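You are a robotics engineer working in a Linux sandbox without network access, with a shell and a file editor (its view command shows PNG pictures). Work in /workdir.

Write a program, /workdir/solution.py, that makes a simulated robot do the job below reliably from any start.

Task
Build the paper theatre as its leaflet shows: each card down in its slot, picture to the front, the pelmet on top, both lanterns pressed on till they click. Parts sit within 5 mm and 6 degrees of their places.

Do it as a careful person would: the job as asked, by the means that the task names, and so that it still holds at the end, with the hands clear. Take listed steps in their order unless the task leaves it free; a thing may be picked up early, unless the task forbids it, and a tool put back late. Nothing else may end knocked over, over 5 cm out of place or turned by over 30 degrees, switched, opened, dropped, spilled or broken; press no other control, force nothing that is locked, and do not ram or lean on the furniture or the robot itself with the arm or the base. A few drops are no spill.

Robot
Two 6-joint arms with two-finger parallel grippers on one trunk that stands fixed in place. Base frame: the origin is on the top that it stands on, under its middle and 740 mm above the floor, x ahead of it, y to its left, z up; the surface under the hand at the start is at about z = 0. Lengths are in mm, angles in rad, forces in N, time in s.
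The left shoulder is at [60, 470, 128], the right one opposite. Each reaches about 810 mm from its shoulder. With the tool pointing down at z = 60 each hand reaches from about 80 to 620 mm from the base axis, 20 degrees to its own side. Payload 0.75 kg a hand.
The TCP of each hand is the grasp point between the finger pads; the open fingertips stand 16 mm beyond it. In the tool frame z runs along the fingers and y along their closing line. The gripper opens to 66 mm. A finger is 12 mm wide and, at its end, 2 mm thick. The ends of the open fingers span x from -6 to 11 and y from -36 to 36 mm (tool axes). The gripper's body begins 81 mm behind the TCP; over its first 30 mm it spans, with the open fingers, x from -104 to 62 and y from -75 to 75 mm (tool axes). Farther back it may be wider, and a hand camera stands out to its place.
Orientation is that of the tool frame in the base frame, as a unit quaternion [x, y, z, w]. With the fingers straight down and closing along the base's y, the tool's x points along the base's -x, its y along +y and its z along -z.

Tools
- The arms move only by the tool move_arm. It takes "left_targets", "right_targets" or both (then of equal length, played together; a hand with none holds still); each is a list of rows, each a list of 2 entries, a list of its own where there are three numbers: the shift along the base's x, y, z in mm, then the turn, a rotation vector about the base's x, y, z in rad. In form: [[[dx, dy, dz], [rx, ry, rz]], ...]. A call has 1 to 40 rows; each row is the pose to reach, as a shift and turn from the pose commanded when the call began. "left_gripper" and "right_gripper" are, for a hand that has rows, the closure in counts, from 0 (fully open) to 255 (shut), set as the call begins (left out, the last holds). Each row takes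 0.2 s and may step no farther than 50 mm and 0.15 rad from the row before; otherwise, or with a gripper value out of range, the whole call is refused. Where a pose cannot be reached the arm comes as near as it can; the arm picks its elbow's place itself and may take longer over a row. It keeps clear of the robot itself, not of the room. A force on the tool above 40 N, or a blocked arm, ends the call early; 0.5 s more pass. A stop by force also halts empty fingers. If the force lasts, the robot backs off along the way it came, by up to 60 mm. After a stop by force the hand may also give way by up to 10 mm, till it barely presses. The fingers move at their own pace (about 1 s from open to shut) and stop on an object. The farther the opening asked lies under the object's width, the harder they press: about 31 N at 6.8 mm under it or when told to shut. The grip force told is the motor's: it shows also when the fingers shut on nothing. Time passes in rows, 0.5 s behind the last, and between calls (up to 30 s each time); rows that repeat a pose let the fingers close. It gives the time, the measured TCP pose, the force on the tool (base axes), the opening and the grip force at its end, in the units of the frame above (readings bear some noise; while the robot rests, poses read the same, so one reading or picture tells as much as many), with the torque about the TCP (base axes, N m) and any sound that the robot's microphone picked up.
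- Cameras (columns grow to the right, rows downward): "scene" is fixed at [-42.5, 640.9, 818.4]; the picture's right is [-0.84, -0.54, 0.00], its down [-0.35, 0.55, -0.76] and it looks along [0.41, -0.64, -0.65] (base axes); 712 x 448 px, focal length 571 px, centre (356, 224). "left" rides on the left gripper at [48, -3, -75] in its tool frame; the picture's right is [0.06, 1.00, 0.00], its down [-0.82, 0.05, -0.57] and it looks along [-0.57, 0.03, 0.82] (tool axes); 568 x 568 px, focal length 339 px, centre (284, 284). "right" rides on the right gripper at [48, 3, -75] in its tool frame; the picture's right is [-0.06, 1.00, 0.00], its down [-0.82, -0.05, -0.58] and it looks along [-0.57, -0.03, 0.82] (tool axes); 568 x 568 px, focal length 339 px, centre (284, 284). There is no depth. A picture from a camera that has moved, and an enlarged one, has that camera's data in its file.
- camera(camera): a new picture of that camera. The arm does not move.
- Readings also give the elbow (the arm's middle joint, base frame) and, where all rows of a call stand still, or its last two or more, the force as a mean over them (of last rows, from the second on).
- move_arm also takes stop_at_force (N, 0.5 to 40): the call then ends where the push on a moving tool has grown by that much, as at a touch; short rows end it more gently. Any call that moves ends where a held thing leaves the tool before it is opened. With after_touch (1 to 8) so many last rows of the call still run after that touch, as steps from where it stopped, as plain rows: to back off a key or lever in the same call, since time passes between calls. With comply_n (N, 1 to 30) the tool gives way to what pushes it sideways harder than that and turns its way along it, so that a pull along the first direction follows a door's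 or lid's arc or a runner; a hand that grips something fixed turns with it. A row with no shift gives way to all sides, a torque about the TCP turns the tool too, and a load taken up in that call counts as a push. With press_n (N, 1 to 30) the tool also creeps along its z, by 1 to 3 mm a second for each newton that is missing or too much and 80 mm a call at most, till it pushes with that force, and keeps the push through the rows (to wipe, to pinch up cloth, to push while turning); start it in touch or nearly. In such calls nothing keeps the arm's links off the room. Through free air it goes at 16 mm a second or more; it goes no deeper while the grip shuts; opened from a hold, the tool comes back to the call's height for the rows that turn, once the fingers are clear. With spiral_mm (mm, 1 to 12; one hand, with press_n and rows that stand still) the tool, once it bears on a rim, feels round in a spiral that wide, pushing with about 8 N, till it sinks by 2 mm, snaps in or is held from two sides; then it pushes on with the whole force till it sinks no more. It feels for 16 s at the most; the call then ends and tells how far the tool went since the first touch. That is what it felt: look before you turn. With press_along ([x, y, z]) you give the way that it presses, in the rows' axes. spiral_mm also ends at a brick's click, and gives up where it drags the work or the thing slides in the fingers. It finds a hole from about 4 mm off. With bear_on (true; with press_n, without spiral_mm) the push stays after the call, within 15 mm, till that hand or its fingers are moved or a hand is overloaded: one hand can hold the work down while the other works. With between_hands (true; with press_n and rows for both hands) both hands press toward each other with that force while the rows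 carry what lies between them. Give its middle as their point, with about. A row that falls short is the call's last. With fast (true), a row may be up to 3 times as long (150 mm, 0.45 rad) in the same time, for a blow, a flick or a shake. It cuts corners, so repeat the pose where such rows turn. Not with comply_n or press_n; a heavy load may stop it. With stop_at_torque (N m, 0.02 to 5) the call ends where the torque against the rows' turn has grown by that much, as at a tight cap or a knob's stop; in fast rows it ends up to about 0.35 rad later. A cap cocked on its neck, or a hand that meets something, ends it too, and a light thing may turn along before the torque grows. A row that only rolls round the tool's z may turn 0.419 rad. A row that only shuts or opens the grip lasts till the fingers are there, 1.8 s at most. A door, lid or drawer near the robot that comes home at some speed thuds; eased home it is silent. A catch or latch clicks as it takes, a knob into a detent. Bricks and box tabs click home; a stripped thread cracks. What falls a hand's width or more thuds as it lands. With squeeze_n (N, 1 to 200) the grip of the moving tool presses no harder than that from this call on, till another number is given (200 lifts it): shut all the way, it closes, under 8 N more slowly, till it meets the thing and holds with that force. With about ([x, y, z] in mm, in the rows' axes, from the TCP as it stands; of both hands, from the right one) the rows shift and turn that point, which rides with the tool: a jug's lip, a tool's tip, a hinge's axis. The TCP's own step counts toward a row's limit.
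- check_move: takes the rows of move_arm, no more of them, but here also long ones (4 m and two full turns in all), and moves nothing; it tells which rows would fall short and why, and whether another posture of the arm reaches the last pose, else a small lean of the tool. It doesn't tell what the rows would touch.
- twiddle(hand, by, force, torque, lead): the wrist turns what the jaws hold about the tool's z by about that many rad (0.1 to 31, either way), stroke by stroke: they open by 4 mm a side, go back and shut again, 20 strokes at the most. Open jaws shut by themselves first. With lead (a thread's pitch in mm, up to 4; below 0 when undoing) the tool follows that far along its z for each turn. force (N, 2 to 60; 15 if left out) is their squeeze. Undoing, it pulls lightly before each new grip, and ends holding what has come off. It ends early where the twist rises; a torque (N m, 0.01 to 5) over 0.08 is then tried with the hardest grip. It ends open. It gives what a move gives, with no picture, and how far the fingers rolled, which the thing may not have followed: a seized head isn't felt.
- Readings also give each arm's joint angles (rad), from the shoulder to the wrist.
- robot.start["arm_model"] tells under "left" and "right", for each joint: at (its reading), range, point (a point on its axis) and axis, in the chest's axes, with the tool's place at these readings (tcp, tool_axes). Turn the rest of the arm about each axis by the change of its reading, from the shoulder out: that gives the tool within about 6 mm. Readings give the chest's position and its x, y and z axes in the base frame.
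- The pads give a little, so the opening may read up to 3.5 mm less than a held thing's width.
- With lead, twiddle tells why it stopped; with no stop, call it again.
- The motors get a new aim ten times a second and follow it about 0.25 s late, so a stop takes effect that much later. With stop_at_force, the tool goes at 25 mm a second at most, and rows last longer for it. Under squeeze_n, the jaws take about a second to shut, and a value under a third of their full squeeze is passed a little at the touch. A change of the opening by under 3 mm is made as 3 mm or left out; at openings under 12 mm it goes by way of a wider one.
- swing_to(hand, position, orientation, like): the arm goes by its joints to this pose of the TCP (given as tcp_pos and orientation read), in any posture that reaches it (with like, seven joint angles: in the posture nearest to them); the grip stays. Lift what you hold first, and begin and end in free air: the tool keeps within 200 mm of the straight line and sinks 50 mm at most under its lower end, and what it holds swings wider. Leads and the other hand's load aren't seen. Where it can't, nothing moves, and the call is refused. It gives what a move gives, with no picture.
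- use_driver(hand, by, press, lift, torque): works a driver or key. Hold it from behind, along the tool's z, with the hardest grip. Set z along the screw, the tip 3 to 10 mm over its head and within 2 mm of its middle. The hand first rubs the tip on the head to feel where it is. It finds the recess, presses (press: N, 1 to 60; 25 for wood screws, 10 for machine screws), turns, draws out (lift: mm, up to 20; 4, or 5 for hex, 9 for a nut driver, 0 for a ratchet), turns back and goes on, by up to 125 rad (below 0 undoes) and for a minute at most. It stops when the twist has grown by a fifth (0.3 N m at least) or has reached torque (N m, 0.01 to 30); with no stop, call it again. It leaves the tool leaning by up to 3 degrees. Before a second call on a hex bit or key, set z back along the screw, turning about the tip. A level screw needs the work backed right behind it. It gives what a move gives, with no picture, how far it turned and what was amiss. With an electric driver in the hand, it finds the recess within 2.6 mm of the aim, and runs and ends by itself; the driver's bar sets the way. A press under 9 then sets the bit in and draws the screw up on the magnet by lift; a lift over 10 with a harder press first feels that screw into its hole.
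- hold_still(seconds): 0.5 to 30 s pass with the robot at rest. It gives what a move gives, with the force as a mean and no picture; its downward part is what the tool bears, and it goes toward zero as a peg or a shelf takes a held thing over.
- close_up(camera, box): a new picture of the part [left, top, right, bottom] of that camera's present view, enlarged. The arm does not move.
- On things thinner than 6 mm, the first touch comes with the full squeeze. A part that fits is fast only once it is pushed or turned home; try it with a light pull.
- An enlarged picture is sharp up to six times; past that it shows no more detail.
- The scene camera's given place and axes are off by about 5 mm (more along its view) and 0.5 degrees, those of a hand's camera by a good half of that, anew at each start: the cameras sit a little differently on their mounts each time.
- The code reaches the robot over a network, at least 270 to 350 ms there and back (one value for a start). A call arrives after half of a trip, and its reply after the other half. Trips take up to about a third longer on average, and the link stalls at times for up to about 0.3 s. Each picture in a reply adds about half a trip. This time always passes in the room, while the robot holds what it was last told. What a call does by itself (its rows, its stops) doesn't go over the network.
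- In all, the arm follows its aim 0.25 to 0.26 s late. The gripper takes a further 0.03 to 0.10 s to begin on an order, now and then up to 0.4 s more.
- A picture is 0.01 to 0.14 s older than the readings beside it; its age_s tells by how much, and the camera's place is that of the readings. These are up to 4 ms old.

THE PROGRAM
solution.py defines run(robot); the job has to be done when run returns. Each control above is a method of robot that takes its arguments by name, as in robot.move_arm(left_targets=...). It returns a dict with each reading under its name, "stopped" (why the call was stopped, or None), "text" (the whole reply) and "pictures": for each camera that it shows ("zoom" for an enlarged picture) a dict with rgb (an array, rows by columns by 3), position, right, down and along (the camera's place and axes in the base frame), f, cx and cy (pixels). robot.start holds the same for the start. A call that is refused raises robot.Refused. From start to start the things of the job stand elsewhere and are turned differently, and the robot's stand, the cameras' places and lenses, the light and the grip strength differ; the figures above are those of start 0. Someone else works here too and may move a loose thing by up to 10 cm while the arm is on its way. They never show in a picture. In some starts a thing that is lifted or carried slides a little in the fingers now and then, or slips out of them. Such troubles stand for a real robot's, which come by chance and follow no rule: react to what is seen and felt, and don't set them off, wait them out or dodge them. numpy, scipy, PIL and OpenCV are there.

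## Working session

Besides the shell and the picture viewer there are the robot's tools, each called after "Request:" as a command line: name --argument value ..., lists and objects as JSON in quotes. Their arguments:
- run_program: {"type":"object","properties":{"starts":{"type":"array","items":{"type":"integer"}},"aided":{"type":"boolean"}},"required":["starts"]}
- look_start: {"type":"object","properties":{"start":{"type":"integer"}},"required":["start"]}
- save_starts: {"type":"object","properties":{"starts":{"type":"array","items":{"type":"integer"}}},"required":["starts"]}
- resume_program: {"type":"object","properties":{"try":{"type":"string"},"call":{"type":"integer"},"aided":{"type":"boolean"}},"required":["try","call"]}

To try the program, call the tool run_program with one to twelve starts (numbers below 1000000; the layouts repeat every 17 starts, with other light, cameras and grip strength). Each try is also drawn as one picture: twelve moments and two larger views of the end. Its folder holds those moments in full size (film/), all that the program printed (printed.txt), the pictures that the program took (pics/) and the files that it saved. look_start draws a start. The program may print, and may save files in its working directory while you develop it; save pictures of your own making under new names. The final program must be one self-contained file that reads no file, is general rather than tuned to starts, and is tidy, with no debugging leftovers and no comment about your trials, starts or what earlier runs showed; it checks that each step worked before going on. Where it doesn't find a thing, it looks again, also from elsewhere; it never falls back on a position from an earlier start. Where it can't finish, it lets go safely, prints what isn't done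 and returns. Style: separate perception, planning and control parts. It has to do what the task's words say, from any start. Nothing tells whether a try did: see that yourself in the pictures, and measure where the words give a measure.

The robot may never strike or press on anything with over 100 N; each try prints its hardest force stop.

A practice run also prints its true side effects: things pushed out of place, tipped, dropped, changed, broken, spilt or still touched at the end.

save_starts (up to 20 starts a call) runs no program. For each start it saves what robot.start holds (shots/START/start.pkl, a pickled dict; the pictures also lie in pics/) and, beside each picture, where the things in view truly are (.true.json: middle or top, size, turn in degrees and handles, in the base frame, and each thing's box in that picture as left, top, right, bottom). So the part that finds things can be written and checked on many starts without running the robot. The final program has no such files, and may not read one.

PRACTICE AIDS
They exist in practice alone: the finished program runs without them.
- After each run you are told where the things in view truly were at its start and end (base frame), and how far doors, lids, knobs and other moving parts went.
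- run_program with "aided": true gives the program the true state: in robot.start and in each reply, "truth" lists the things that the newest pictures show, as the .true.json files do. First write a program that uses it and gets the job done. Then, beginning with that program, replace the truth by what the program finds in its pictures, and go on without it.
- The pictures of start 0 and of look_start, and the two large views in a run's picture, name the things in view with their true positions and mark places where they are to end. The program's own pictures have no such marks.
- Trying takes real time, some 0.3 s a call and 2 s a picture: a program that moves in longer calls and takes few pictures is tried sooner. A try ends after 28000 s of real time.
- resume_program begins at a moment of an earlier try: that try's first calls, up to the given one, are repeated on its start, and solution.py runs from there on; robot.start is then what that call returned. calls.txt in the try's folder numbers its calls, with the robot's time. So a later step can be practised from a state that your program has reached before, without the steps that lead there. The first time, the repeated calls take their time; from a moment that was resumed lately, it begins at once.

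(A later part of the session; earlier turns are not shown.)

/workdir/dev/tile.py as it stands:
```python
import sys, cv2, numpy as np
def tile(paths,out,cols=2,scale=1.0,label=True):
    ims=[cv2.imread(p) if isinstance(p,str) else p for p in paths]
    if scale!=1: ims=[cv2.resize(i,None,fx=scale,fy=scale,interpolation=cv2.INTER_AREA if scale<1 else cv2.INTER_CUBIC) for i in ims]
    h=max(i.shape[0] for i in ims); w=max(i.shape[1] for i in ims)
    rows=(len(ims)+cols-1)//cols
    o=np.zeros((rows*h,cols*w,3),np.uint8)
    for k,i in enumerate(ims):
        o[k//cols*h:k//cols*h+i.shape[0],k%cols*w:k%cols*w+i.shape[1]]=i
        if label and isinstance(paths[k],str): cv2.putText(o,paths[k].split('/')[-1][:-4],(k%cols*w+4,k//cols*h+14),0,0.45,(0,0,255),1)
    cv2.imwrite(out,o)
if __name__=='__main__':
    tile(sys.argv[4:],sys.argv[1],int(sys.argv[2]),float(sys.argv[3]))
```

```bash
cd /workdir && cat src/j_job.py
```

```text
# ======================================================================================================
# The job: taking each part to its place
# ======================================================================================================


class Handling:
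    """One arm takes a part up, carries it and sets it down."""

    def __init__(self, crew, part, transfer):
        self.crew, self.world, self.part, self.kind, self.transfer = crew, crew.world, part, part.kind, transfer
        self.arm = crew.arms[transfer.side]
        note('plan', self.kind.name, self.arm.side, 'tilt', np.degrees(np.arccos(-self.transfer.tool(transfer.start)[2, 2])), transfer.height)

    @property
    def held(self):
        return self.arm.tool @ self.transfer.hold

    def holds(self):
        return -2.2 < self.arm.opening - self.kind.thickness < 2.5

    def over_part(self, where, gap_over):
        """The tool's pose straight above its grip on the part at this pose, with the fingertips this far over it."""
        taking = self.transfer.tool(where)
        top = self.kind.solid.moved(where).corners[:, 2].max()
        return shifted(taking, Z * (top - apply(taking, FINGERTIP)[2] + gap_over))

    def approach(self, where, opening):
        tool = raised(self.over_part(where, 0), self.world.ceiling())
        goal = posture(self.world, self.arm.calibration, tool)
        self.crew.travel(self.arm, goal, opening, make_way=opening is not None, rest=1)

    def sight_lantern(self):
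        """Makes sure from close by that the lantern is still there, and learns its place better."""
        self.arm.follow([self.over_part(self.transfer.start, 30)], rest=2)
        supposed = self.part.pose
        found, share = find_lantern_again(self.arm.look(), self.world.floors_at, supposed)
        note('  sighted', apply(found, Z * 7) - apply(supposed, Z * 7), share)
        if share < 0.4:
            raise Trouble('a lantern is not where it was')
        self.part.local = found
        if not rest_alike(found, supposed):
            raise Misjudged('a lantern does not lie as it seemed to')
        self.transfer.start = found @ inverse(supposed) @ self.transfer.start

    def grasp(self, where):
        arm, transfer = self.arm, self.transfer
        arm.follow([self.over_part(where, 14)])
        if arm.lower(FINGERTIP, apply(transfer.tool(where), FINGERTIP), slack=1.3) > 5:
            raise Trouble(f'something is in the way of taking the {self.kind.name}')
        if arm.bears(4):
            arm.nudge(FINGERTIP, Z * 4)
        arm.grip(0, 3)
        note('gripped', arm.opening, arm.miss(transfer.tool(where), FINGERTIP) * [1, 1, 1, 57, 57, 57])
        if not self.holds():
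            raise Trouble(f'the {self.kind.name} is not where it was')
        slide = gap(np.eye(4), inverse(self.held) @ where)
        transfer.hold = transfer.hold @ twist(slide * [0, 1, 1, 1, 0, 0])

    def take(self):
        self.approach(self.transfer.start, self.kind.span)
        if self.kind is LANTERN:
            self.sight_lantern()
        self.grasp(self.transfer.start)
        self.world.things.remove(self.part)
        self.withdraw()

    def withdraw(self):
        self.arm.follow([shifted(self.arm.tool, Z * 18)], step=6, free=False, rest=0)

    def carry(self, where):
        self.approach(where, None)

    def let_go(self):
        self.arm.grip(self.kind.opening, 3)
        if self.part not in self.world.things:
            self.world.things.append(self.part)
        self.crew.rise(self.arm)

    def set_down(self, where):
        tool = self.transfer.tool(where)
        self.carry(where)
        self.arm.follow([shifted(tool, Z * (self.kind.depth + 12))], step=20)
        self.arm.lower(FINGERTIP, apply(tool, FINGERTIP) - Z, slack=0.8, steer=0.4)
        self.let_go()

    def abandon(self):
        """Puts the part back if it is still being carried, or else down where it is, and takes the hand away."""
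        if self.part not in self.world.things and self.holds():
            try:
                self.withdraw()
                return self.set_down(self.transfer.start)
            except FAULTS:
                self.arm.lower(FINGERTIP, apply(self.arm.tool, FINGERTIP) * [1, 1, 0])
        self.let_go()


class Righting(Handling):
    """Sets a lying lantern on its base, or lays it where that can be done."""

    def __init__(self, crew, part):
        transfer, self.goal = plan_righting(crew.world, crew.calibrations(), crew.permits, part)
        super().__init__(crew, part, transfer)
        note('righting', self.goal[:3, 3], self.goal[:3, 2])

    def carry_out(self):
        self.take()
        self.part.local = self.goal
        self.set_down(self.goal)


class Errand(Handling):
    """One arm takes a part to its place on the stage, while the other arm's camera watches."""
    attempts = 10

    def __init__(self, crew, part, place):
        self.place = place
        self.stage = crew.world.stage.pose    # as the carrying arm has it
        self.tie = np.eye(4)                  # from the watching arm's world to the carrying arm's
        super().__init__(crew, part, plan_transfer(crew.world, crew.calibrations(), crew.permits, part, self.goal))
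        self.viewer = crew.other(self.arm)
        self.post = self.vantage()

    @property
    def goal(self):
        return self.stage @ self.place

    @property
    def mouth(self):
        """The frame in which the part's foot is at the origin just as it begins to go in."""
        return self.goal @ pose(self.kind.foot + Z * self.kind.depth)

    @property
    def foot(self):
        return apply(self.transfer.hold, self.kind.foot)

    def progress(self):
        return apply(inverse(self.mouth) @ self.arm.tool, self.foot)

    def tool_over_goal(self, gap_under, aside=0.0):
        """The tool's pose with the part this far short of entering."""
        return self.transfer.tool(self.goal @ pose([aside, 0, self.kind.depth + gap_under]))

    def vantage(self, edges=None, **demands):
        """A posture in which the other arm sees the stage and these edges, or else the part over its place."""
        hover = self.tool_over_goal(HOVER)
        hiders = self.world.solids(self.part, self.world.stage) + hand_solids(hover, self.kind.thickness)
        edges = edges or self.kind.edges.moved(hover @ self.transfer.hold)
        avoid = np.r_[self.transfer.placing, apply(hover @ self.transfer.hold, self.kind.solid.corners)]
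        stage = apply(self.stage, STAGE.rim.points)
        for joints in self.crew.vantages(self.viewer, edges, hiders, avoid, stage, **demands):
            return joints
        raise Trouble(f'the place of the {self.kind.name} cannot be watched')

    def watch(self, where):
        """The other camera's view, enlarged round the part at this pose."""
        view = self.viewer.look(apply(where, self.kind.solid.corners))
        view.camera = self.tie @ view.camera
        return view

    def hiders(self, viewer, *without):
        return self.crew.hiders(viewer, *without) + [self.kind.solid.moved(self.held)] * self.holds()

    def see_stage(self):
        """Finds the stage with the watching arm's camera."""
        if np.abs(self.viewer.joints - self.post).max() > 0.1:
            self.crew.travel(self.viewer, self.post, make_way=False)
        found, before = self.crew.stage_seen(self.viewer, self.hiders(self.viewer)), self.world.stage.pose
        if found is None:
            raise Trouble('the stage is not seen')
        self.watched, self.world.stage.local = found, level(found)
        if np.linalg.norm(gap(before, found)[:2]) > 20:
            raise Trouble('the stage has been moved')
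        self.adopt_stage(level(found))

    def confirm_stage(self):
        """Finds the stage with the carrying arm's own camera, if that sees enough of it."""
        self.own_view = self.arm.look()
        found = find_stage(self.own_view, self.stage, self.hiders(self.arm), 4)
        if found is not None and abs(gap(self.stage, found)[5]) < 0.012:
            self.adopt_stage(found)

    def adopt_stage(self, stage):
        self.stage, self.tie = stage, stage @ inverse(self.watched)

    def adopt(self, hold, share):
        note('  held', gap(np.eye(4), inverse(self.transfer.hold) @ hold) * [1, 1, 1, 57, 57, 57], share)
        if share < 0.4:
            raise Trouble(f'the {self.kind.name} is not seen in the hand')
        self.transfer.hold = hold

    def fetch(self):
        crew, viewer, transfer = self.crew, self.viewer, self.transfer
        if apart(arm_points(viewer.calibration, self.post), transfer.taking):
            crew.travel(viewer, self.post, rest=0)
        elif not apart(arm_points(viewer.calibration, viewer.joints), np.r_[transfer.taking, transfer.placing]):
            crew.park(viewer)
        self.take()

    def carry_out(self):
        self.fetch()
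        for attempt in range(self.attempts):
            self.carry(self.goal)
            if not self.holds():
                raise Trouble(f'the {self.kind.name} has slipped from the fingers')
            self.measure()
            if self.enter(attempt):
                self.part.board, self.part.local = self.world.stage, self.place
                self.world.things.append(self.part)
                return self.finish()
            self.withdraw()
        raise Trouble(f'the {self.kind.name} does not go in')


class CardErrand(Errand):
    def carry(self, where):
        """Takes the card over everything to just before a place, where its edge shows against the board."""
        way = [self.transfer.aloft(self.held), self.transfer.aloft(where @ pose(-X * 12))]
        self.arm.follow(way, step=30, rest=2)

    def see_hold(self):
        view = self.watch(self.held)
        self.adopt(*find_held(view, self.kind, self.arm.tool, self.transfer.hold, self.crew.hiders(self.viewer)))

    def measure(self):
        """Finds the stage with both cameras, and the card in the hand."""
        arm, transfer = self.arm, self.transfer
        fingers = finger_solids(arm.tool, arm.opening)
        transfer.hold = find_plane(arm.look(), self.kind, arm.tool, transfer.hold, fingers)
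        self.see_stage()
        aside = -10 * (self.kind is SKY)    # the sky would hide its slot, the last that shows well from behind
        way = [transfer.aloft(self.goal @ pose(X * aside)), self.tool_over_goal(HOVER + 16, aside)]
        arm.follow(way, step=15, rest=3)
        self.confirm_stage()
        self.see_hold()

    def proud(self, where):
        """How far the higher end of the card's tab is from home."""
        off = gap(self.goal, where)
        note('  home', off * [1, 1, 1, 57, 57, 57])
        return off[2] + np.linalg.norm(off[3:5]) * self.kind.tab / 2

    def work_in(self, attempt):
        """Lowers the card to its slot and, where it sticks, strokes it along the slot. Tells whether it went down.
        A sinking hand drifts away from its shoulder, so it aims a little short."""
        arm, mouth, foot, sign = self.arm, self.mouth, self.foot, ARM_SIGN[self.arm.side]
        aim = np.array([(0, 0, -1, 1, 0, -2, 2, 0, -1, 1)[attempt] - 0.3, 0.7 * sign, 0])
        arm.trim(shifted(self.tool_over_goal(3), mouth[:3, :3] @ aim), foot, mouth[:3, 0])
        arm.lower(foot, apply(mouth, aim - Z * 5), slack=0.7, steer=0.9, leeway=1.0)
        for stroke in sign * np.array([3, 3, -4, -4, 4, 4]):
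            if self.progress()[2] > -3.5:
                arm.nudge(foot, mouth[:3, :3] @ ((aim - self.progress()) * [1.5, 0.4, 0] + [0, stroke, -0.7]))
                note('    stroke', self.progress())
        if self.progress()[2] > -3.5:
            return False
        self.push_home()
        return True

    def enter(self, attempt):
        """Tells whether the card was got into its slot."""
        if not self.work_in(attempt):
            return False
        self.see_hold()
        return gap(self.goal, self.held)[2] < TAB_DEPTH / 2 and self.proud(self.held) < TAB_DEPTH - 2

    def set_down(self, where):
        """Puts the card into this other slot."""
        self.place = inverse(self.stage) @ where
        self.carry(where)
        self.arm.follow([self.transfer.aloft(where), self.tool_over_goal(HOVER + 16)], step=15)
        for attempt in range(self.attempts):
            if self.work_in(attempt):
                break
            self.withdraw()
        self.let_go()

    def push_home(self):
        self.arm.lower(self.foot, apply(self.mouth, -Z * (TAB_DEPTH - 0.5)), slack=0.8)

    def seen_standing(self):
        """The pose that the card is seen at, and whether it is home there."""
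        self.see_stage()
        hiders = self.crew.hiders(self.viewer, self.part)
        found, share = find_standing(self.watch(self.goal), self.kind, self.goal, hiders)
        note('placed', self.kind.name, gap(self.goal, found) * [1, 1, 1, 57, 57, 57], share)
        return found, share is None or (share > 0.4 and self.proud(found) < 4.5)

    def settle(self):
        self.push_home()

    def finish(self):
        """Lets go, and settles the card again if it is not seen to be home."""
        for tries_left in (3, 2, 1, 0):
            self.let_go()
            found, home = self.seen_standing()
            if home:
                return
            if tries_left:
                self.approach(found, self.kind.opening)
                self.grasp(found)
                self.settle()
        raise Trouble(f'the {self.kind.name} does not stay in its place')


class PelmetErrand(CardErrand):
    """A curtain stands upright or leans as far as its slot lets it, so the pelmet is brought to where their tops are.
    On upright curtains it is top-heavy: it is left with a slight twist, which takes up the play in their slots."""
    TWIST = 0.05

    def __init__(self, crew, part, place):
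        self.curtains = crew.world.cards[-2:]
        self.sideways = 0.0    # what the ends that did not go on tell about where the pelmet should be
        super().__init__(crew, part, place)

    def vantage(self):
        left, right = (curtain.kind.edges.moved(curtain.pose) for curtain in self.curtains)
        azimuths = ARM_SIGN[self.viewer.side] * np.array([70, 76])
        edges = left + right + self.kind.rim.moved(self.goal @ pose(Z * 18))
        return super().vantage(edges, azimuths=azimuths, elevations=(25, 33, 42), clear=0.97)

    def curtain_tops(self):
        """Looks along the curtains. Gives how far the top of each stands behind its slot."""
        self.see_stage()
        corners = np.vstack([curtain.solid.corners for curtain in self.curtains])
        view, tops = self.viewer.look(corners, 15), []
        for curtain in self.curtains:
            near, top = self.watched @ curtain.local, curtain.kind.grips[0] + Z * 20
            found, share = find_standing(view, curtain.kind, near, self.hiders(self.viewer, curtain), reach=2)
            note('  curtain', gap(near, found) * [1, 1, 1, 57, 57, 57], share)
            if not share or share < 0.5:
                raise Trouble('a curtain is not seen in its slot')
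            tops.append(apply(inverse(near) @ found, top)[0])
        note('  tops', np.array(tops))
        return np.array(tops)

    @staticmethod
    def across_tops(left, right):
        """How the pelmet is shifted and turned on curtains whose tops stand this far behind their slots."""
        return pose(X * (left + right) / 2, turn(Z * (right - left) / CURTAIN_SPAN))

    def sweep(self, reach):
        """Tips the curtains back with the pelmet's rear face, till their tops have come this far."""
        arm, foot = self.arm, self.foot
        before = self.tool_over_goal(8, -20)
        arm.follow([before], step=10)
        arm.lower(foot, apply(self.mouth, [-19, 0, -7]), steer=0.6)
        for _ in range(12):
            behind, aside, above = self.progress()
            left = reach - (self.kind.thickness + LEFT_CURTAIN.thickness) / 2 - behind
            if left < 0.4:
                break
            shift = [min(0.8 * left + 0.3, 6), -0.5 * aside, 0] if above < -3 else [0, 0, -3]
            arm.nudge(foot, self.mouth[:3, :3] @ shift)
        note('  swept', self.progress())
        arm.follow([shifted(arm.tool, -8 * self.mouth[:3, 0]), before], step=6, free=False)

    def measure(self):
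        """Finds the pelmet in the hand and the curtains' tops, and brings those into line."""
        self.place = pose(PELMET_PLACE)
        self.see_stage()
        self.arm.follow([self.tool_over_goal(HOVER + 12, -12)], step=15, rest=3)
        self.see_hold()
        left, right = self.curtain_tops()
        for reach in (3.8, 4.6, 5.4):
            if abs(left - right) > 1.2:
                self.sweep(reach)
                left, right = self.curtain_tops()
        self.place = pose(PELMET_PLACE + Y * self.sideways) @ self.across_tops(left, right)
        self.arm.follow([self.tool_over_goal(HOVER + 8)], step=15, rest=3)
        self.see_hold()

    def ends(self):
        """How far above the curtains' tops the pelmet's underside is, at the left and at the right."""
        self.see_hold()
        heights = apply(inverse(self.mouth) @ self.held, self.kind.foot + box([0], [94, -94], [0]))[:, 2]
        note('  ends', heights, self.progress())
        return heights

    def enter(self, attempt):
        """Lowers the pelmet a little over both curtains, and if both ends go on, the rest of the way."""
        arm, foot, mouth = self.arm, self.foot, self.mouth
        aside = (0, 0, 0, -0.6, 0.6)[attempt % 5]
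        arm.trim(self.tool_over_goal(3, aside), foot, mouth[:3, 0], leeway=(0.012, 0.02, 0.007))
        note('AT', self.progress(), arm.miss(self.tool_over_goal(3), foot)[3:] * 57)
        arm.lower(foot, apply(mouth, [aside, 0, -4.5]), slack=0.5, steer=0.3)
        left, right = self.ends()
        if max(left, right) > -2:
            if min(left, right) < -3:
                self.sideways = np.clip(self.sideways + np.sign(left - right), -2, 2)
            return False
        self.settle()
        return max(self.ends()) < 4 - TAB_DEPTH

    def settle(self):
        """Pushes the pelmet home, sets the curtains upright with it and twists it."""
        arm = self.arm
        self.push_home()
        self.place = pose(PELMET_PLACE)
        for _ in range(4):
            lean = self.progress()[0]
            if abs(lean) > 0.8:
                arm.sidle(-lean, self.mouth[:3, 0])
        for _ in range(3):
            arm.nudge(self.foot, self.mouth[:3, :3] @ (self.progress() * [-0.7, 0, 0]), Z * self.TWIST / 3)
            note('  twist', self.progress(), gap(self.goal, self.held)[3:] * 57, arm.read('contact_force'))

    def seen_standing(self):
        self.crew.link.call('hold_still', seconds=5)
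        left, right = self.curtain_tops()
        near = self.goal @ self.across_tops(left, right)
        found, share = find_standing(self.watch(near), self.kind, near, self.crew.hiders(self.viewer, self.part))
        note('placed', self.kind.name, gap(self.goal, found) * [1, 1, 1, 57, 57, 57], share)
        return found, bool(share) and share > 0.5 and self.proud(found) < 4.5 and abs(left + right) / 2 < 3.5


class LanternErrand(Errand):
    attempts = 14

    def __init__(self, crew, part, place):
        super().__init__(crew, part, place)
        self.clicks = crew.link.clicks

    def clicked(self):
        return self.crew.link.clicks > self.clicks

    def carry(self, where):
        if np.linalg.norm(gap(self.held, where)[:2]) > 15:
            super().carry(where)
        self.arm.follow([shifted(self.transfer.tool(where), Z * 53)], step=20, rest=2)

    def see_hold(self, view):
        self.adopt(*find_held_lantern([self.own_view, view], self.arm.tool, self.transfer.hold))

    def measure(self):
        """Finds the stage with both cameras, the peg, and the lantern in the hand."""
        self.see_stage()
        self.arm.follow([self.tool_over_goal(18)], step=15, rest=3)
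        self.confirm_stage()
        view = self.watch(self.goal @ pose(Z * 14))
        correction = pose(-find_peg(view, self.goal))
        self.tie, view.camera = correction @ self.tie, correction @ view.camera
        self.see_hold(view)

    def on_peg(self):
        self.own_view = self.arm.look()
        self.see_hold(self.watch(self.held))
        note('  home', self.progress())
        return np.hypot(*self.progress()[:2]) < PEG_RADIUS and self.progress()[2] < -3 and upright(self.held)

    def enter(self, attempt):
        """Lowers the lantern to its peg, bearing on it so lightly that it does not turn in the fingers."""
        arm, foot = self.arm, self.foot
        aside = np.r_[np.zeros((3, 3)), ring(0.8, 0)[::8]][attempt % 7]
        aim = apply(self.mouth, aside + 0.3 * ARM_SIGN[arm.side] * Y)
        arm.lower(foot, aim + Z * 2.5)
        for _ in range(3):
            miss = aim - apply(arm.tool, foot)
            if np.hypot(*miss[:2]) > 0.6 and miss[2] < -0.7:
                arm.nudge(foot, miss * [0.7, 0.7, 0.15])
        arm.nudge(foot, (aim - apply(arm.tool, foot)) * [0.4, 0.4, 1] - Z * 2.5)
        note('PECK', self.progress(), arm.read('contact_force'))
        for _ in range(2):
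            if self.progress()[2] > -1.5 and arm.bears():
                arm.nudge(foot, (aim - apply(arm.tool, foot)) * [1.5, 1.5, 0] + ARM_SIGN[arm.side] * Y)
                note('  SLIDE', self.progress(), arm.read('contact_force'))
        if self.progress()[2] > -1.5 and arm.bears():
            return False
        arm.lower(foot, aim - Z * 6, slack=0.5, steer=0.0)
        return self.progress()[2] < -3 and self.on_peg()

    def press_home(self):
        """Presses on the shoulders of the lantern's cap till it clicks."""
        arm = self.arm
        straddling = self.goal @ pinching(Z * 19, ARM_SIGN[arm.side], 0)
        arm.follow([shifted(straddling, Z * 32)], step=12, free=False)
        arm.follow([shifted(straddling, Z * 18)], step=12)
        arm.grip(7.5)
        arm.lower(FINGERTIP, apply(straddling, FINGERTIP), slack=0.5)
        if not self.clicked():
            arm.press(FINGERTIP, apply(self.goal, Z * 13), 27)

    def finish(self):
        for _ in range(4):
            self.arm.grip(LANTERN.opening, 3)
            if self.clicked():
                return self.let_go()
            self.press_home()
        raise Trouble('a lantern does not click')
```

```bash
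cd /workdir && cat src/h_control.py src/k_build.py src/c_solid.py
```

```text
# ======================================================================================================
# Control: the arms, their grippers and their cameras
# ======================================================================================================

PLAY = np.array([0.002, 0.017, 0.007, 0.002, 0.003, 0.002])   # how far friction lets each joint trail its aim
ROW_SHIFT, ROW_TURN, MOST_ROWS = 48.0, 0.14, 40
SINKING_DRAG = 8.0    # N: the most that friction alone shows of upward force while a hand sinks
FIRM_TOUCH = 14.0     # N beyond that


class Link:
    """The robot, its latest readings and the clicks that it has heard."""

    def __init__(self, robot):
        self.robot, self.readings, self.clicks = robot, robot.start, 0

    def call(self, name, **arguments):
        try:
            reply = getattr(self.robot, name)(**arguments)
        except self.robot.Refused as refusal:
            raise Trouble(f'the robot refused a call: {refusal}') from refusal
        if 'left_tcp_pos' in reply:
            self.readings = reply
        self.clicks += any(sound in str(reply.get('heard')) for sound in ('click', 'snap'))
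        note('HEARD', reply['heard']) if reply.get('heard') else None
        return reply


def camera_pose(picture):
    axes = np.c_[picture['right'], picture['down'], picture['along']]
    return pose(picture['position'], Rotation.from_matrix(axes).as_matrix())


class Arm:
    """One arm. Its poses are true ones: it makes up for its calibration and for the friction in its joints."""

    def __init__(self, link, side):
        start = link.robot.start
        self.link, self.side = link, side
        self.chain = Chain(start['arm_model'][side], pose(start['chest position']))
        self.lens = View(start['pictures'][side], None)
        self.calibration = Calibration(self.chain, inverse(self.told_tool()) @ camera_pose(start['pictures'][side]))
        self.aim = self.joints
        self.sag = np.zeros(6)

    def read(self, name):
        return np.array(self.link.readings[f'{self.side}_{name}'])

    def told_tool(self):
        return pose(self.read('tcp_pos'), Rotation.from_quat(self.read('orientation')).as_matrix())

    @property
    def joints(self):
        """The joint angles, worked out from the tool's pose, which is read more finely."""
        angles = self.read('joint angles')[self.chain.moving]
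        solved = self.chain.solve(self.told_tool(), angles)
        return angles if solved is None else solved

    @property
    def tool(self):
        return self.calibration.tool(self.joints)

    @property
    def opening(self):
        return float(self.read('gripper_width'))

    def look(self, points=None, margin=20.0):
        """A new view, enlarged to these points if any are given."""
        camera = self.calibration.camera(self.joints)
        if points is None:
            return View(self.link.call('camera', camera=self.side)['pictures'][self.side], camera)
        pixels = self.lens.pixels(apply(inverse(camera), points + margin * unit(points - points.mean(0))))
        half = np.clip(np.ptp(pixels, axis=0).max() / 2, self.lens.size[0] / 10, self.lens.size[0] / 2)
        middle = np.clip((pixels.min(0) + pixels.max(0)) / 2, half, self.lens.size - half)
        corners = [int(value) for value in np.r_[middle - half, middle + half]]
        return View(self.link.call('close_up', camera=self.side, box=corners)['pictures']['zoom'], camera)

    def rows_between(self, start, end):
        """Joint aims from one to the other, no farther apart than rows may be."""
        for count in itertools.count(1):
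            aims = np.linspace(start, end, count + 1)
            tools = [self.chain.forward(aim) for aim in aims]
            steps = np.array([gap(*pair) for pair in zip(tools, tools[1:])]).reshape(-1, 2, 3)
            if (np.linalg.norm(steps, axis=2) < [ROW_SHIFT, ROW_TURN]).all():
                return list(aims[1:])

    def targets(self, aims):
        """The rows that lead from the present command through these joint aims."""
        origin, rows = self.chain.forward(self.aim), [np.zeros((2, 3))]
        for aim in aims:
            shift, rotvec = gap(origin, self.chain.forward(aim)).reshape(2, 3)
            alike = [rotvec, rotvec - 2 * np.pi * unit(rotvec)]
            rows.append(np.array([shift, min(alike, key=lambda other: np.linalg.norm(other - rows[-1][1]))]))
        return {f'{self.side}_targets': [row.tolist() for row in rows[1:]]}

    def may_pass(self, postures):
        """Asks the robot whether it would take the arm through these postures."""
        aims = [aim for start, end in zip([self.aim] + postures, postures) for aim in np.linspace(start, end, 11)[1:]]
        return not any('fall short' in key for key in self.link.call('check_move', **self.targets(aims)))

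    def send(self, aims, **options):
        """Commands these joint aims, in as many calls as it takes."""
        rows = [row for start, end in zip([self.aim] + aims, aims) for row in self.rows_between(start, end)]
        for first in range(0, len(rows), MOST_ROWS):
            batch, lead = rows[first:first + MOST_ROWS], self.aim - self.joints
            reply = self.link.call('move_arm', **self.targets(batch), **options)
            if any('out of reach' in key for key in reply):
                self.aim = self.joints + np.clip(lead, -PLAY, PLAY)
                raise Barred(f'the {self.side} arm is barred from where it was sent')
            self.aim = self.joints if reply['stopped'] else batch[-1]
            if reply['stopped']:
                break
        return reply

    def closure(self, opening):
        if opening is None:
            return {}
        return {f'{self.side}_gripper': int(np.clip(round(255 * (1 - opening / FULL_OPENING)), 0, 255))}

    def grip(self, opening, rows=2):
        """Sets the fingers. The robot may give up a pose that the arm was pressing toward, which does no harm."""
        with suppress(Barred):
            self.send([self.aim] * rows, **self.closure(opening))

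    def drive(self, path, free=True, rest=1, **options):
        """Takes the joints through these angles, leading each by its play. In free air it learns how they sag."""
        joints, aims = self.joints, []
        lead = np.clip((self.aim - joints - self.sag) / PLAY, -1, 1)
        for goal in path:
            before, lead = lead, np.where(np.abs(goal - joints) > 0.0005, np.sign(goal - joints), lead)
            if not aims and np.abs((lead - before) * PLAY).max() > 0.01:
                aims.append(joints + self.sag + lead * PLAY)
            aims.append(goal + self.sag + lead * PLAY)
            joints = goal
        reply = self.send(aims + aims[-1:] * rest, **options)
        if reply['stopped']:
            raise Trouble(f'the {self.side} arm was {reply["stopped"]}')
        if free:
            self.sag = self.sag + 0.7 * np.where(np.abs(lead) == 1, joints - self.joints, 0)

    def follow(self, tools, step=40.0, **options):
        """Moves the tool through these poses in straight lines."""
        self.drive(straight(self.calibration, self.joints, tools, step), **options)

    def nudge(self, point, shift, rotvec=(0, 0, 0)):
        """Shifts a point that rides with the tool. The wrist follows turns only coarsely, so none is added unasked."""
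        command, jacobian = self.chain.jacobian(self.aim)
        at = self.calibration.tool(self.aim) @ pose(point)
        slopes = np.array([gap(at, self.calibration.tool(self.aim + step) @ pose(point))[:3]
                           for step in 1e-3 * np.linalg.inv(jacobian).T]).T * 1e3
        change = np.r_[np.linalg.solve(slopes[:, :3], shift - slopes[:, 3:] @ rotvec), rotvec]
        aim = self.chain.solve(nudged(command, change), self.aim)
        if aim is None:
            raise Trouble(f'the {self.side} arm cannot reach that far')
        rows = list(np.linspace(self.aim, aim, int(np.linalg.norm(shift) / 2.5) + 2)[1:])
        return self.send(rows + [aim])

    def miss(self, tool, point):
        """The shift and turn that would bring the tool, at a point that rides with it, to this pose."""
        return gap(self.tool @ pose(point), tool @ pose(point))

    def sidle(self, shift, across):
        """Makes good a shift along one direction by way of the waist, which moves most finely."""
        tangent = unit(np.cross(Z, self.tool[:3, 3] - self.chain.points[0]))
        step = np.clip(shift / (tangent @ across), -4, 4)
        self.nudge(FINGERTIP, tangent * (step + 0.3 * np.sign(step)))

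    def trim(self, tool, point, across, leeway=(0.02, 0.02, 0.02)):
        """Comes down close to a pose, turned as that within the leeway, and sets it right along one direction."""
        self.follow([shifted(tool, Z * 3)], step=12)
        for count in range(12):
            miss = self.miss(tool, point)
            note('    trim', miss * [1, 1, 1, 57, 57, 57])
            turns, sideways = np.abs(miss[3:]) / leeway, abs(miss[:3] @ np.cross(Z, across))
            if count < 8 and (turns.max() > 1 or miss[2] < -3.5 or sideways > 1.8):
                self.nudge(point, miss[:3] * [0.8, 0.8, 0.6 * (miss[2] < -1.5)], miss[3:] * (turns > 0.6))
            elif abs(miss[:3] @ across) > 0.6:
                self.sidle(miss[:3] @ across, across)
            else:
                break

    def bears(self, force=0.0):
        return self.read('contact_force')[2] > SINKING_DRAG + force

    def lower(self, point, target, slack=1.0, steer=0.5, leeway=0.0):
        """Lowers a point that rides with the tool to a target, or till it bears on something, and steers out this
        share of any drift beyond the leeway. Gives what is left."""
        now, lag = apply(self.tool, point), 0.0
        stride = max(3.0, 0.01 * np.linalg.norm(now[:2] - self.chain.points[0, :2]))
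        for _ in range(int((now[2] - target[2]) / stride) + 8):
            if now[2] < target[2] + 0.8 or lag > 1.5 * slack * stride or self.bears(FIRM_TOUCH):
                break
            step, drift = min(stride, now[2] - target[2] + 1), (now - target)[:2]
            stopped = self.nudge(point, np.r_[steer * (np.clip(drift, -leeway, leeway) - drift), -step])['stopped']
            before, now = now, apply(self.tool, point)
            lag = np.inf if stopped else max(0.0, lag + step + now[2] - before[2]) * self.bears()
            note('    lower', now - target, lag, self.read('contact_force'))
        return now[2] - target[2]

    def press(self, point, target, force):
        """Presses a point that rides with the tool down toward a target, till this force or a click."""
        clicks = self.link.clicks
        for _ in range(22):
            miss = target - apply(self.tool, point)
            if self.link.clicks > clicks or self.bears(force) or miss[2] > 0:
                break
            if self.nudge(point, np.r_[miss[:2] - np.clip(miss[:2], -0.4, 0.4), -1.3])['stopped']:
                break
            note('    press', apply(self.tool, point) - target, self.opening, self.read('contact_force'))
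# ======================================================================================================
# The job: the leaflet's steps
# ======================================================================================================


class Builder:
    def __init__(self, robot):
        self.crew = Crew(robot)
        self.world = self.crew.world
        self.lanterns = []    # those that were last seen loose

    def find_stage_again(self):
        stage = self.world.stage
        for arm in self.crew.viewers(Edges.of([ring(130, 0)], 15).moved(stage.pose)):
            found = self.crew.stage_seen(arm, self.crew.hiders(arm))
            if found is not None:
                stage.local = level(found)
                return
        raise Trouble('the stage is nowhere in sight')

    def find_card_again(self, card):
        for arm in self.crew.viewers(card.kind.edges.moved(card.pose), self.world.solids(card, card.board)):
            view = arm.look(card.solid.corners, 40)
            share = find_standing(view, card.kind, card.pose, self.crew.hiders(arm, card), reach=10)[1]
            note('again', card.kind.name, share)
            if share and share > 0.5:
                return
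        raise Trouble(f'the {card.kind.name} is no longer in its slot')

    def spot_lantern(self, looks_before):
        """Looks for a loose lantern, each time from elsewhere: where one was last, then round the boards."""
        world, crew = self.world, self.crew
        world.things = [thing for thing in world.things if thing.kind is not LANTERN or thing.board is world.stage]
        taken = [thing.pose[:3, 3] for thing in world.things if thing.kind is LANTERN]
        places = [lantern.pose[:3, 3] for lantern in self.lanterns if lantern.board is None][:1]
        places += [apply(world.pelmet.board.pose, [x, y, 0]) for x, y in ((-80, 0), (-140, 90), (-120, -90))]
        places += [apply(world.stage.pose, [x, y, 0]) for x, y in ((-130, -50), (0, -50), (-130, 80))]
        for place in places:
            arm, area = crew.arm_beside(pose(place)), Edges.of([ring(70, 0) + place], 15)
            posts = list(itertools.islice(crew.vantages(arm, area, elevations=(50, 62)), 12))
            if not posts:
                continue
            crew.travel(arm, posts[5 * looks_before % len(posts)])
            found = [Thing(LANTERN, where) for where in find_lanterns(arm.look(), world.floors_at, place, 200)
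                     if all(np.linalg.norm(where[:3, 3] - peg) > 12 for peg in taken)]
            if found:
                world.things += found
                found.sort(key=lambda one: (not upright(one.pose), np.linalg.norm(one.pose[:3, 3] - place)))
                self.lanterns = found
                return
        raise Trouble('a lantern is nowhere in sight')

    def attempt(self, plan, *details):
        """Plans a handling and carries it out. Gives what went wrong, if anything did, once the hand is free again."""
        handling = None
        try:
            handling = plan(self.crew, *details)
            return handling.carry_out()
        except FAULTS as fault:
            note('FAULT', fault, _traceback.format_exc()[-400:] if not isinstance(fault, Trouble) else '')
            if handling:
                handling.abandon()
            return fault

    def fit_lantern(self, peg):
        fault, looks = None, itertools.count()
        for _ in range(12):
            if not isinstance(fault, Misjudged):
                persist(lambda: self.spot_lantern(next(looks)))
            lantern = self.lanterns[0]
            if not upright(lantern.pose):
                fault = self.attempt(Righting, lantern) or Trouble('a lantern does not stand up')
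                continue
            fault = self.attempt(LanternErrand, lantern, pose([*peg, 0]))
            if fault is None:
                return
            if lantern.board is not None:
                break
            if not isinstance(fault, Misjudged):
                self.find_stage_again()
        raise fault

    def fit_card(self, errand, card, place):
        for _ in range(4):
            fault = self.attempt(errand, card, pose(place))
            if fault is None:
                return
            self.find_stage_again()
            self.find_card_again(card)
        raise fault

    def steps(self):
        """The leaflet's steps: what each is called, and what does it."""
        cards = [(card.name, lambda i=i, slot=slot: self.fit_card(CardErrand, self.world.cards[i], [*slot, 0]))
                 for i, (card, _, _, slot) in enumerate(CARD_STEPS)]
        return ([('lantern', functools.partial(self.fit_lantern, peg)) for peg in PEGS] + cards
                + [('pelmet', lambda: self.fit_card(PelmetErrand, self.world.pelmet, PELMET_PLACE))])

    def build(self):
        left = self.steps()
        try:
            Survey(self.crew).carry_out()
            while left:
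                left[0][1]()
                left.pop(0)
        except FAULTS as fault:
            note('GIVE UP', _traceback.format_exc()[-600:])
            print(f'Stopped: {fault}. Not done: {", ".join(name for name, _ in left)}.')
        else:
            print('The theatre is built.')
        self.stand_back()

    def stand_back(self):
        for arm in self.crew.arms.values():
            try:
                self.crew.park(arm)
            except FAULTS as fault:
                print(f'The {arm.side} arm stays where it is: {fault}.')


def run(robot):
    Builder(robot).build()
@dataclass
class Solid:
    """A convex body."""
    planes: np.ndarray
    corners: np.ndarray

    @staticmethod
    def round(points):
        hull = ConvexHull(np.asarray(points, float))
        return Solid(np.unique(hull.equations.round(3), axis=0), hull.points[hull.vertices])

    def moved(self, matrix):
        return Solid(self.planes @ inverse(matrix), apply(matrix, self.corners))

    def skin(self, step):
        """Points along the body's edges and across its faces."""
        pairs = {tuple(sorted(pair)) for face in ConvexHull(self.corners).simplices
                 for pair in itertools.combinations(face, 2)}
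        points = np.r_[self.corners, Edges.of([self.corners[list(pair)] for pair in pairs], step).points]
        return points[np.unique((points / step).round(), axis=0, return_index=True)[1]]

    def distance(self, points, limit):
        """How far the nearest of the points is, up to the limit."""
        near = points[((points > self.corners.min(0) - limit) & (points < self.corners.max(0) + limit)).all(1)]
        return (near @ self.planes[:, :3].T + self.planes[:, 3]).max(1).min(initial=limit)

    def hides(self, eye, points, margin):
        """Whether the body, grown by the margin, stands between the eye and each point."""
        room = margin - self.planes[:, :3] @ eye - self.planes[:, 3]
        rate = (points - eye) @ self.planes[:, :3].T
        crossing = room / np.where(np.abs(rate) < 1e-9, 1e-9, rate)
        enters = np.where(rate < 0, crossing, 0).max(1)
        leaves = np.where(rate >= 0, crossing, 1).min(1)
        return np.maximum(enters, 0) < np.minimum(leaves, 1)


def box(x, y, z):
    return np.array(list(itertools.product(x, y, z)), float)


PAINT, GREEN, HUE = range(3)    # the tones of a picture: its darkest channel, its green, and green against red


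@dataclass
class Edges:
    """Points on edges, with the edges' directions. Seen from outside, the side that is darker in the edge's tone
    lies to the left."""
    points: np.ndarray
    along: np.ndarray
    floor: np.ndarray
    tone: np.ndarray

    @staticmethod
    def of(lines, step, floor=0.0, tone=PAINT):
        """Samples polylines. The floor is the share of the bright side's tone under which all counts as dark."""
        points, along = [], []
        for line in lines:
            line = np.asarray(line, float)
            for start, end in zip(line, line[1:]):
                count = max(1, round(np.linalg.norm(end - start) / step))
                points += [start + (end - start) * (i + 0.5) / count for i in range(count)]
                along += [unit(end - start)] * count
        return Edges(np.array(points), np.array(along), np.full(len(points), floor), np.full(len(points), tone))

    def __add__(self, other):
        return Edges(*map(np.concatenate, zip(vars(self).values(), vars(other).values())))

    def __getitem__(self, chosen):
        return Edges(*(column[chosen] for column in vars(self).values()))

    def __len__(self):
        return len(self.points)

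    def seen_from(self, eye, solids, margin=1.0):
        hidden = [solid.hides(eye, self.points, margin) for solid in solids]
        return ~np.any(hidden, axis=0) if hidden else np.ones(len(self), bool)

    def moved(self, matrix):
        return replace(self, points=apply(matrix, self.points), along=self.along @ matrix[:3, :3].T)
```

```bash
cd /workdir && cat dev/trav.py dev/armgap.py dev/ed.py dev/lib.py; ls -la /tmp/t?.pkl; grep -n "def hand_solids" -A14 src/*.py; grep -n "def hand_skin" -B12 -A10 src/*.py
```

```text
"""out.pkl runs...: records every travel without making way."""
exec(open('/workdir/dev/lib.py').read())
import copy
_travel=Crew.travel; T=[]
def travel(self,arm,goal,opening=FULL_OPENING,make_way=True,rest=4):
    o=self.other(arm); f=sys._getframe(1).f_code.co_name
    if not make_way and goal is not None:
        w=self.world; c=arm.calibration
        T.append(dict(run=RUN,n=len(_LOG),who=f,side=arm.side,q=arm.joints,goal=goal,otool=o.tool,oopen=o.opening,olinks=arm_points(o.calibration,o.joints)[:13],
            obst=[(s.corners,s.planes) for s in w.obstacles()],ceil=w.ceiling(),walls=list(w.walls),surveyed=w.surveyed,cal=(c.offsets,c.base,c.flange),model=self.link.robot.start['arm_model'][arm.side],chest=self.link.robot.start['chest position']))
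    return _travel(self,arm,goal,opening,make_way,rest)
Crew.travel=travel
for RUN in sys.argv[2:]: attempt(RUN)
pickle.dump(T,open(sys.argv[1],'wb'))
"""Least distance between the arms along each logged run (told poses)."""
exec(open('/workdir/dev/lib.py').read())
def dense(chain,q,opening):
    tool,places,_=chain.walk(q)
    links=np.r_[np.linspace(places[1],places[2],10),np.linspace(places[2],places[4],14)]
    return links,apply(tool,hand_skin(FULL_OPENING)[::2])
for d in sys.argv[1:]:
    st,L=pickle.load(open(d+'/log.pkl','rb'))
    ch={s:Chain(st['arm_model'][s],pose(st['chest position'])) for s in ARM_SIGN}
    q={s:np.array(st[s+'_joint angles'])[ch[s].moving] for s in ARM_SIGN}; last=st; out=[]
    for i,(n,a,r) in enumerate(L,1):
        if n!='move_arm': continue
        s='left' if 'left_targets' in a else 'right'; o='left' if s=='right' else 'right'
        rows=a[s+'_targets']; t0=reading(last,s); qs=[]; j=q[s]
        if np.linalg.norm(rows[-1][0])>10 or len(rows)>6:
            for row in rows[1::2]:
                k=ch[s].solve(nudged(t0,np.ravel(row)),j)
                if k is not None: j=k; qs.append(k)
            if r.get('stopped'): qs=[]
        q={x:np.array(r[x+'_joint angles'])[ch[x].moving] for x in ARM_SIGN}; last=r
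        if qs or r.get('stopped'):
            ol,oh=dense(ch[o],q[o],0); best=np.full(3,1e9)
            for k in qs+[q[s]]:
                if np.linalg.norm(ch[s].forward(k)[:3,3]-ch[o].forward(q[o])[:3,3])>600: continue
                l,h=dense(ch[s],k,0)
                best=np.minimum(best,[cdist(h,oh).min(),min(cdist(h,ol).min(),cdist(l,oh).min()),cdist(l,ol).min()])
            out.append((i,*best))
    out=np.array(out)
    print(d[5:],' '.join(f'{n} {out[:,c].min():.0f}@{int(out[out[:,c].argmin(),0])}' for c,n in ((1,'hand-hand'),(2,'hand-link'),(3,'link-link'))),flush=True)
def sub(f,a,b,n=1):
    f='/workdir/src/'+f; s=open(f).read(); assert s.count(a)>=1,(f,a); open(f,'w').write(s.replace(a,b) if n==0 else s.replace(a,b,n))
def block(f,start,end,new):
    f='/workdir/src/'+f; s=open(f).read(); a=s.index(start); b=s.index(end,a) if end else len(s); open(f,'w').write(s[:a]+new+s[b:])
import glob, pickle, sys, json, os
sys.path.insert(0,'/workdir/dev')
for _f in sorted(glob.glob(os.environ.get('SRC','/workdir/src')+'/*.py')): exec(compile(open(_f).read(),_f,'exec'))
from tile import tile
np.set_printoptions(precision=2,suppress=True,linewidth=170)
def told(p): return pose(p['position'],Rotation.from_matrix(np.c_[p['right'],p['down'],p['along']]).as_matrix())
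def reading(last,h): return pose(last[h+'_tcp_pos'],Rotation.from_quat(last[h+'_orientation']).as_matrix())
def draw(view,px,k=1,col=(0,255,0),im=None,gain=1.3):
    if im is None: im=cv2.resize(np.clip(view.rgb*gain,0,255).astype(np.uint8)[:,:,::-1],None,fx=k,fy=k,interpolation=cv2.INTER_CUBIC).copy()
    for u,v in px:
        if abs(u)<5000 and abs(v)<5000: cv2.circle(im,(int((u*k-.5)*16),int((v*k-.5)*16)),14,col,-1,cv2.LINE_AA,4)
    return im
def show(im,name='view/a.png'): cv2.imwrite(name,im[:,:,::-1])
_note=note
exec(open('/workdir/dev/devtail.py').read())
def replay(run_dir,upto=10**6):
    """Runs the current sources against a log, as far as it goes. Gives the Builder."""
    _LOG.clear(); _NOTES.clear()
    b=Builder(_Recorder(None,(run_dir,upto)))
    try: b.build()
    except _EndOfLog: pass
    return b
def logged(run_dir):
    st,L=pickle.load(open(run_dir+'/log.pkl','rb')); return st,L
def picture(L,i): return list(_dress(L[i-1][2])['pictures'].values())[0]
def attempt(run_dir,upto=10**6):
    """Like replay, but also survives a Trouble."""
    _LOG.clear(); _NOTES.clear()
    b=Builder(_Recorder(None,(run_dir,upto)))
    try: b.build()
    except _EndOfLog: pass
    except Exception:
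        import traceback; print(traceback.format_exc()[-500:]); b.tb=sys.exc_info()[2]
    return b
def frame_of(b,name):
    tb=b.tb
    while tb:
        if tb.tb_frame.f_code.co_name==name: return tb.tb_frame.f_locals
        tb=tb.tb_next
-rw-r--r-- 1 agent agent 1905475 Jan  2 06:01 /tmp/t1.pkl
-rw-r--r-- 1 agent agent 1328987 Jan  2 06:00 /tmp/t2.pkl
-rw-r--r-- 1 agent agent  477204 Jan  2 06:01 /tmp/t3.pkl
src/d_kit.py:204:def hand_solids(tool, opening):
src/d_kit.py-205-    return finger_solids(tool, opening) + [solid.moved(tool) for solid in HAND_BODY + [HAND_CAMERA]]
src/d_kit.py-206-
src/d_kit.py-207-
src/d_kit.py-208-def hand_skin(opening):
src/d_kit.py-209-    finger = FINGER_SKIN + Y * opening / 2
src/d_kit.py-210-    return np.r_[finger, apply(MIRROR, finger), BODY_SKIN]
src/d_kit.py-196-    lines = [np.array(line) + Y * opening / 2 for line in FINGER_LINES]
src/d_kit.py-197-    return Edges.of(lines + [apply(MIRROR, line[::-1]) for line in lines], 2)
src/d_kit.py-198-
src/d_kit.py-199-
src/d_kit.py-200-def finger_solids(tool, opening):
src/d_kit.py-201-    return [FINGER.moved(tool @ side @ pose(Y * opening / 2)) for side in (np.eye(4), MIRROR)]
src/d_kit.py-202-
src/d_kit.py-203-
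src/d_kit.py-204-def hand_solids(tool, opening):
src/d_kit.py-205-    return finger_solids(tool, opening) + [solid.moved(tool) for solid in HAND_BODY + [HAND_CAMERA]]
src/d_kit.py-206-
src/d_kit.py-207-
src/d_kit.py:208:def hand_skin(opening):
src/d_kit.py-209-    finger = FINGER_SKIN + Y * opening / 2
src/d_kit.py-210-    return np.r_[finger, apply(MIRROR, finger), BODY_SKIN]
```

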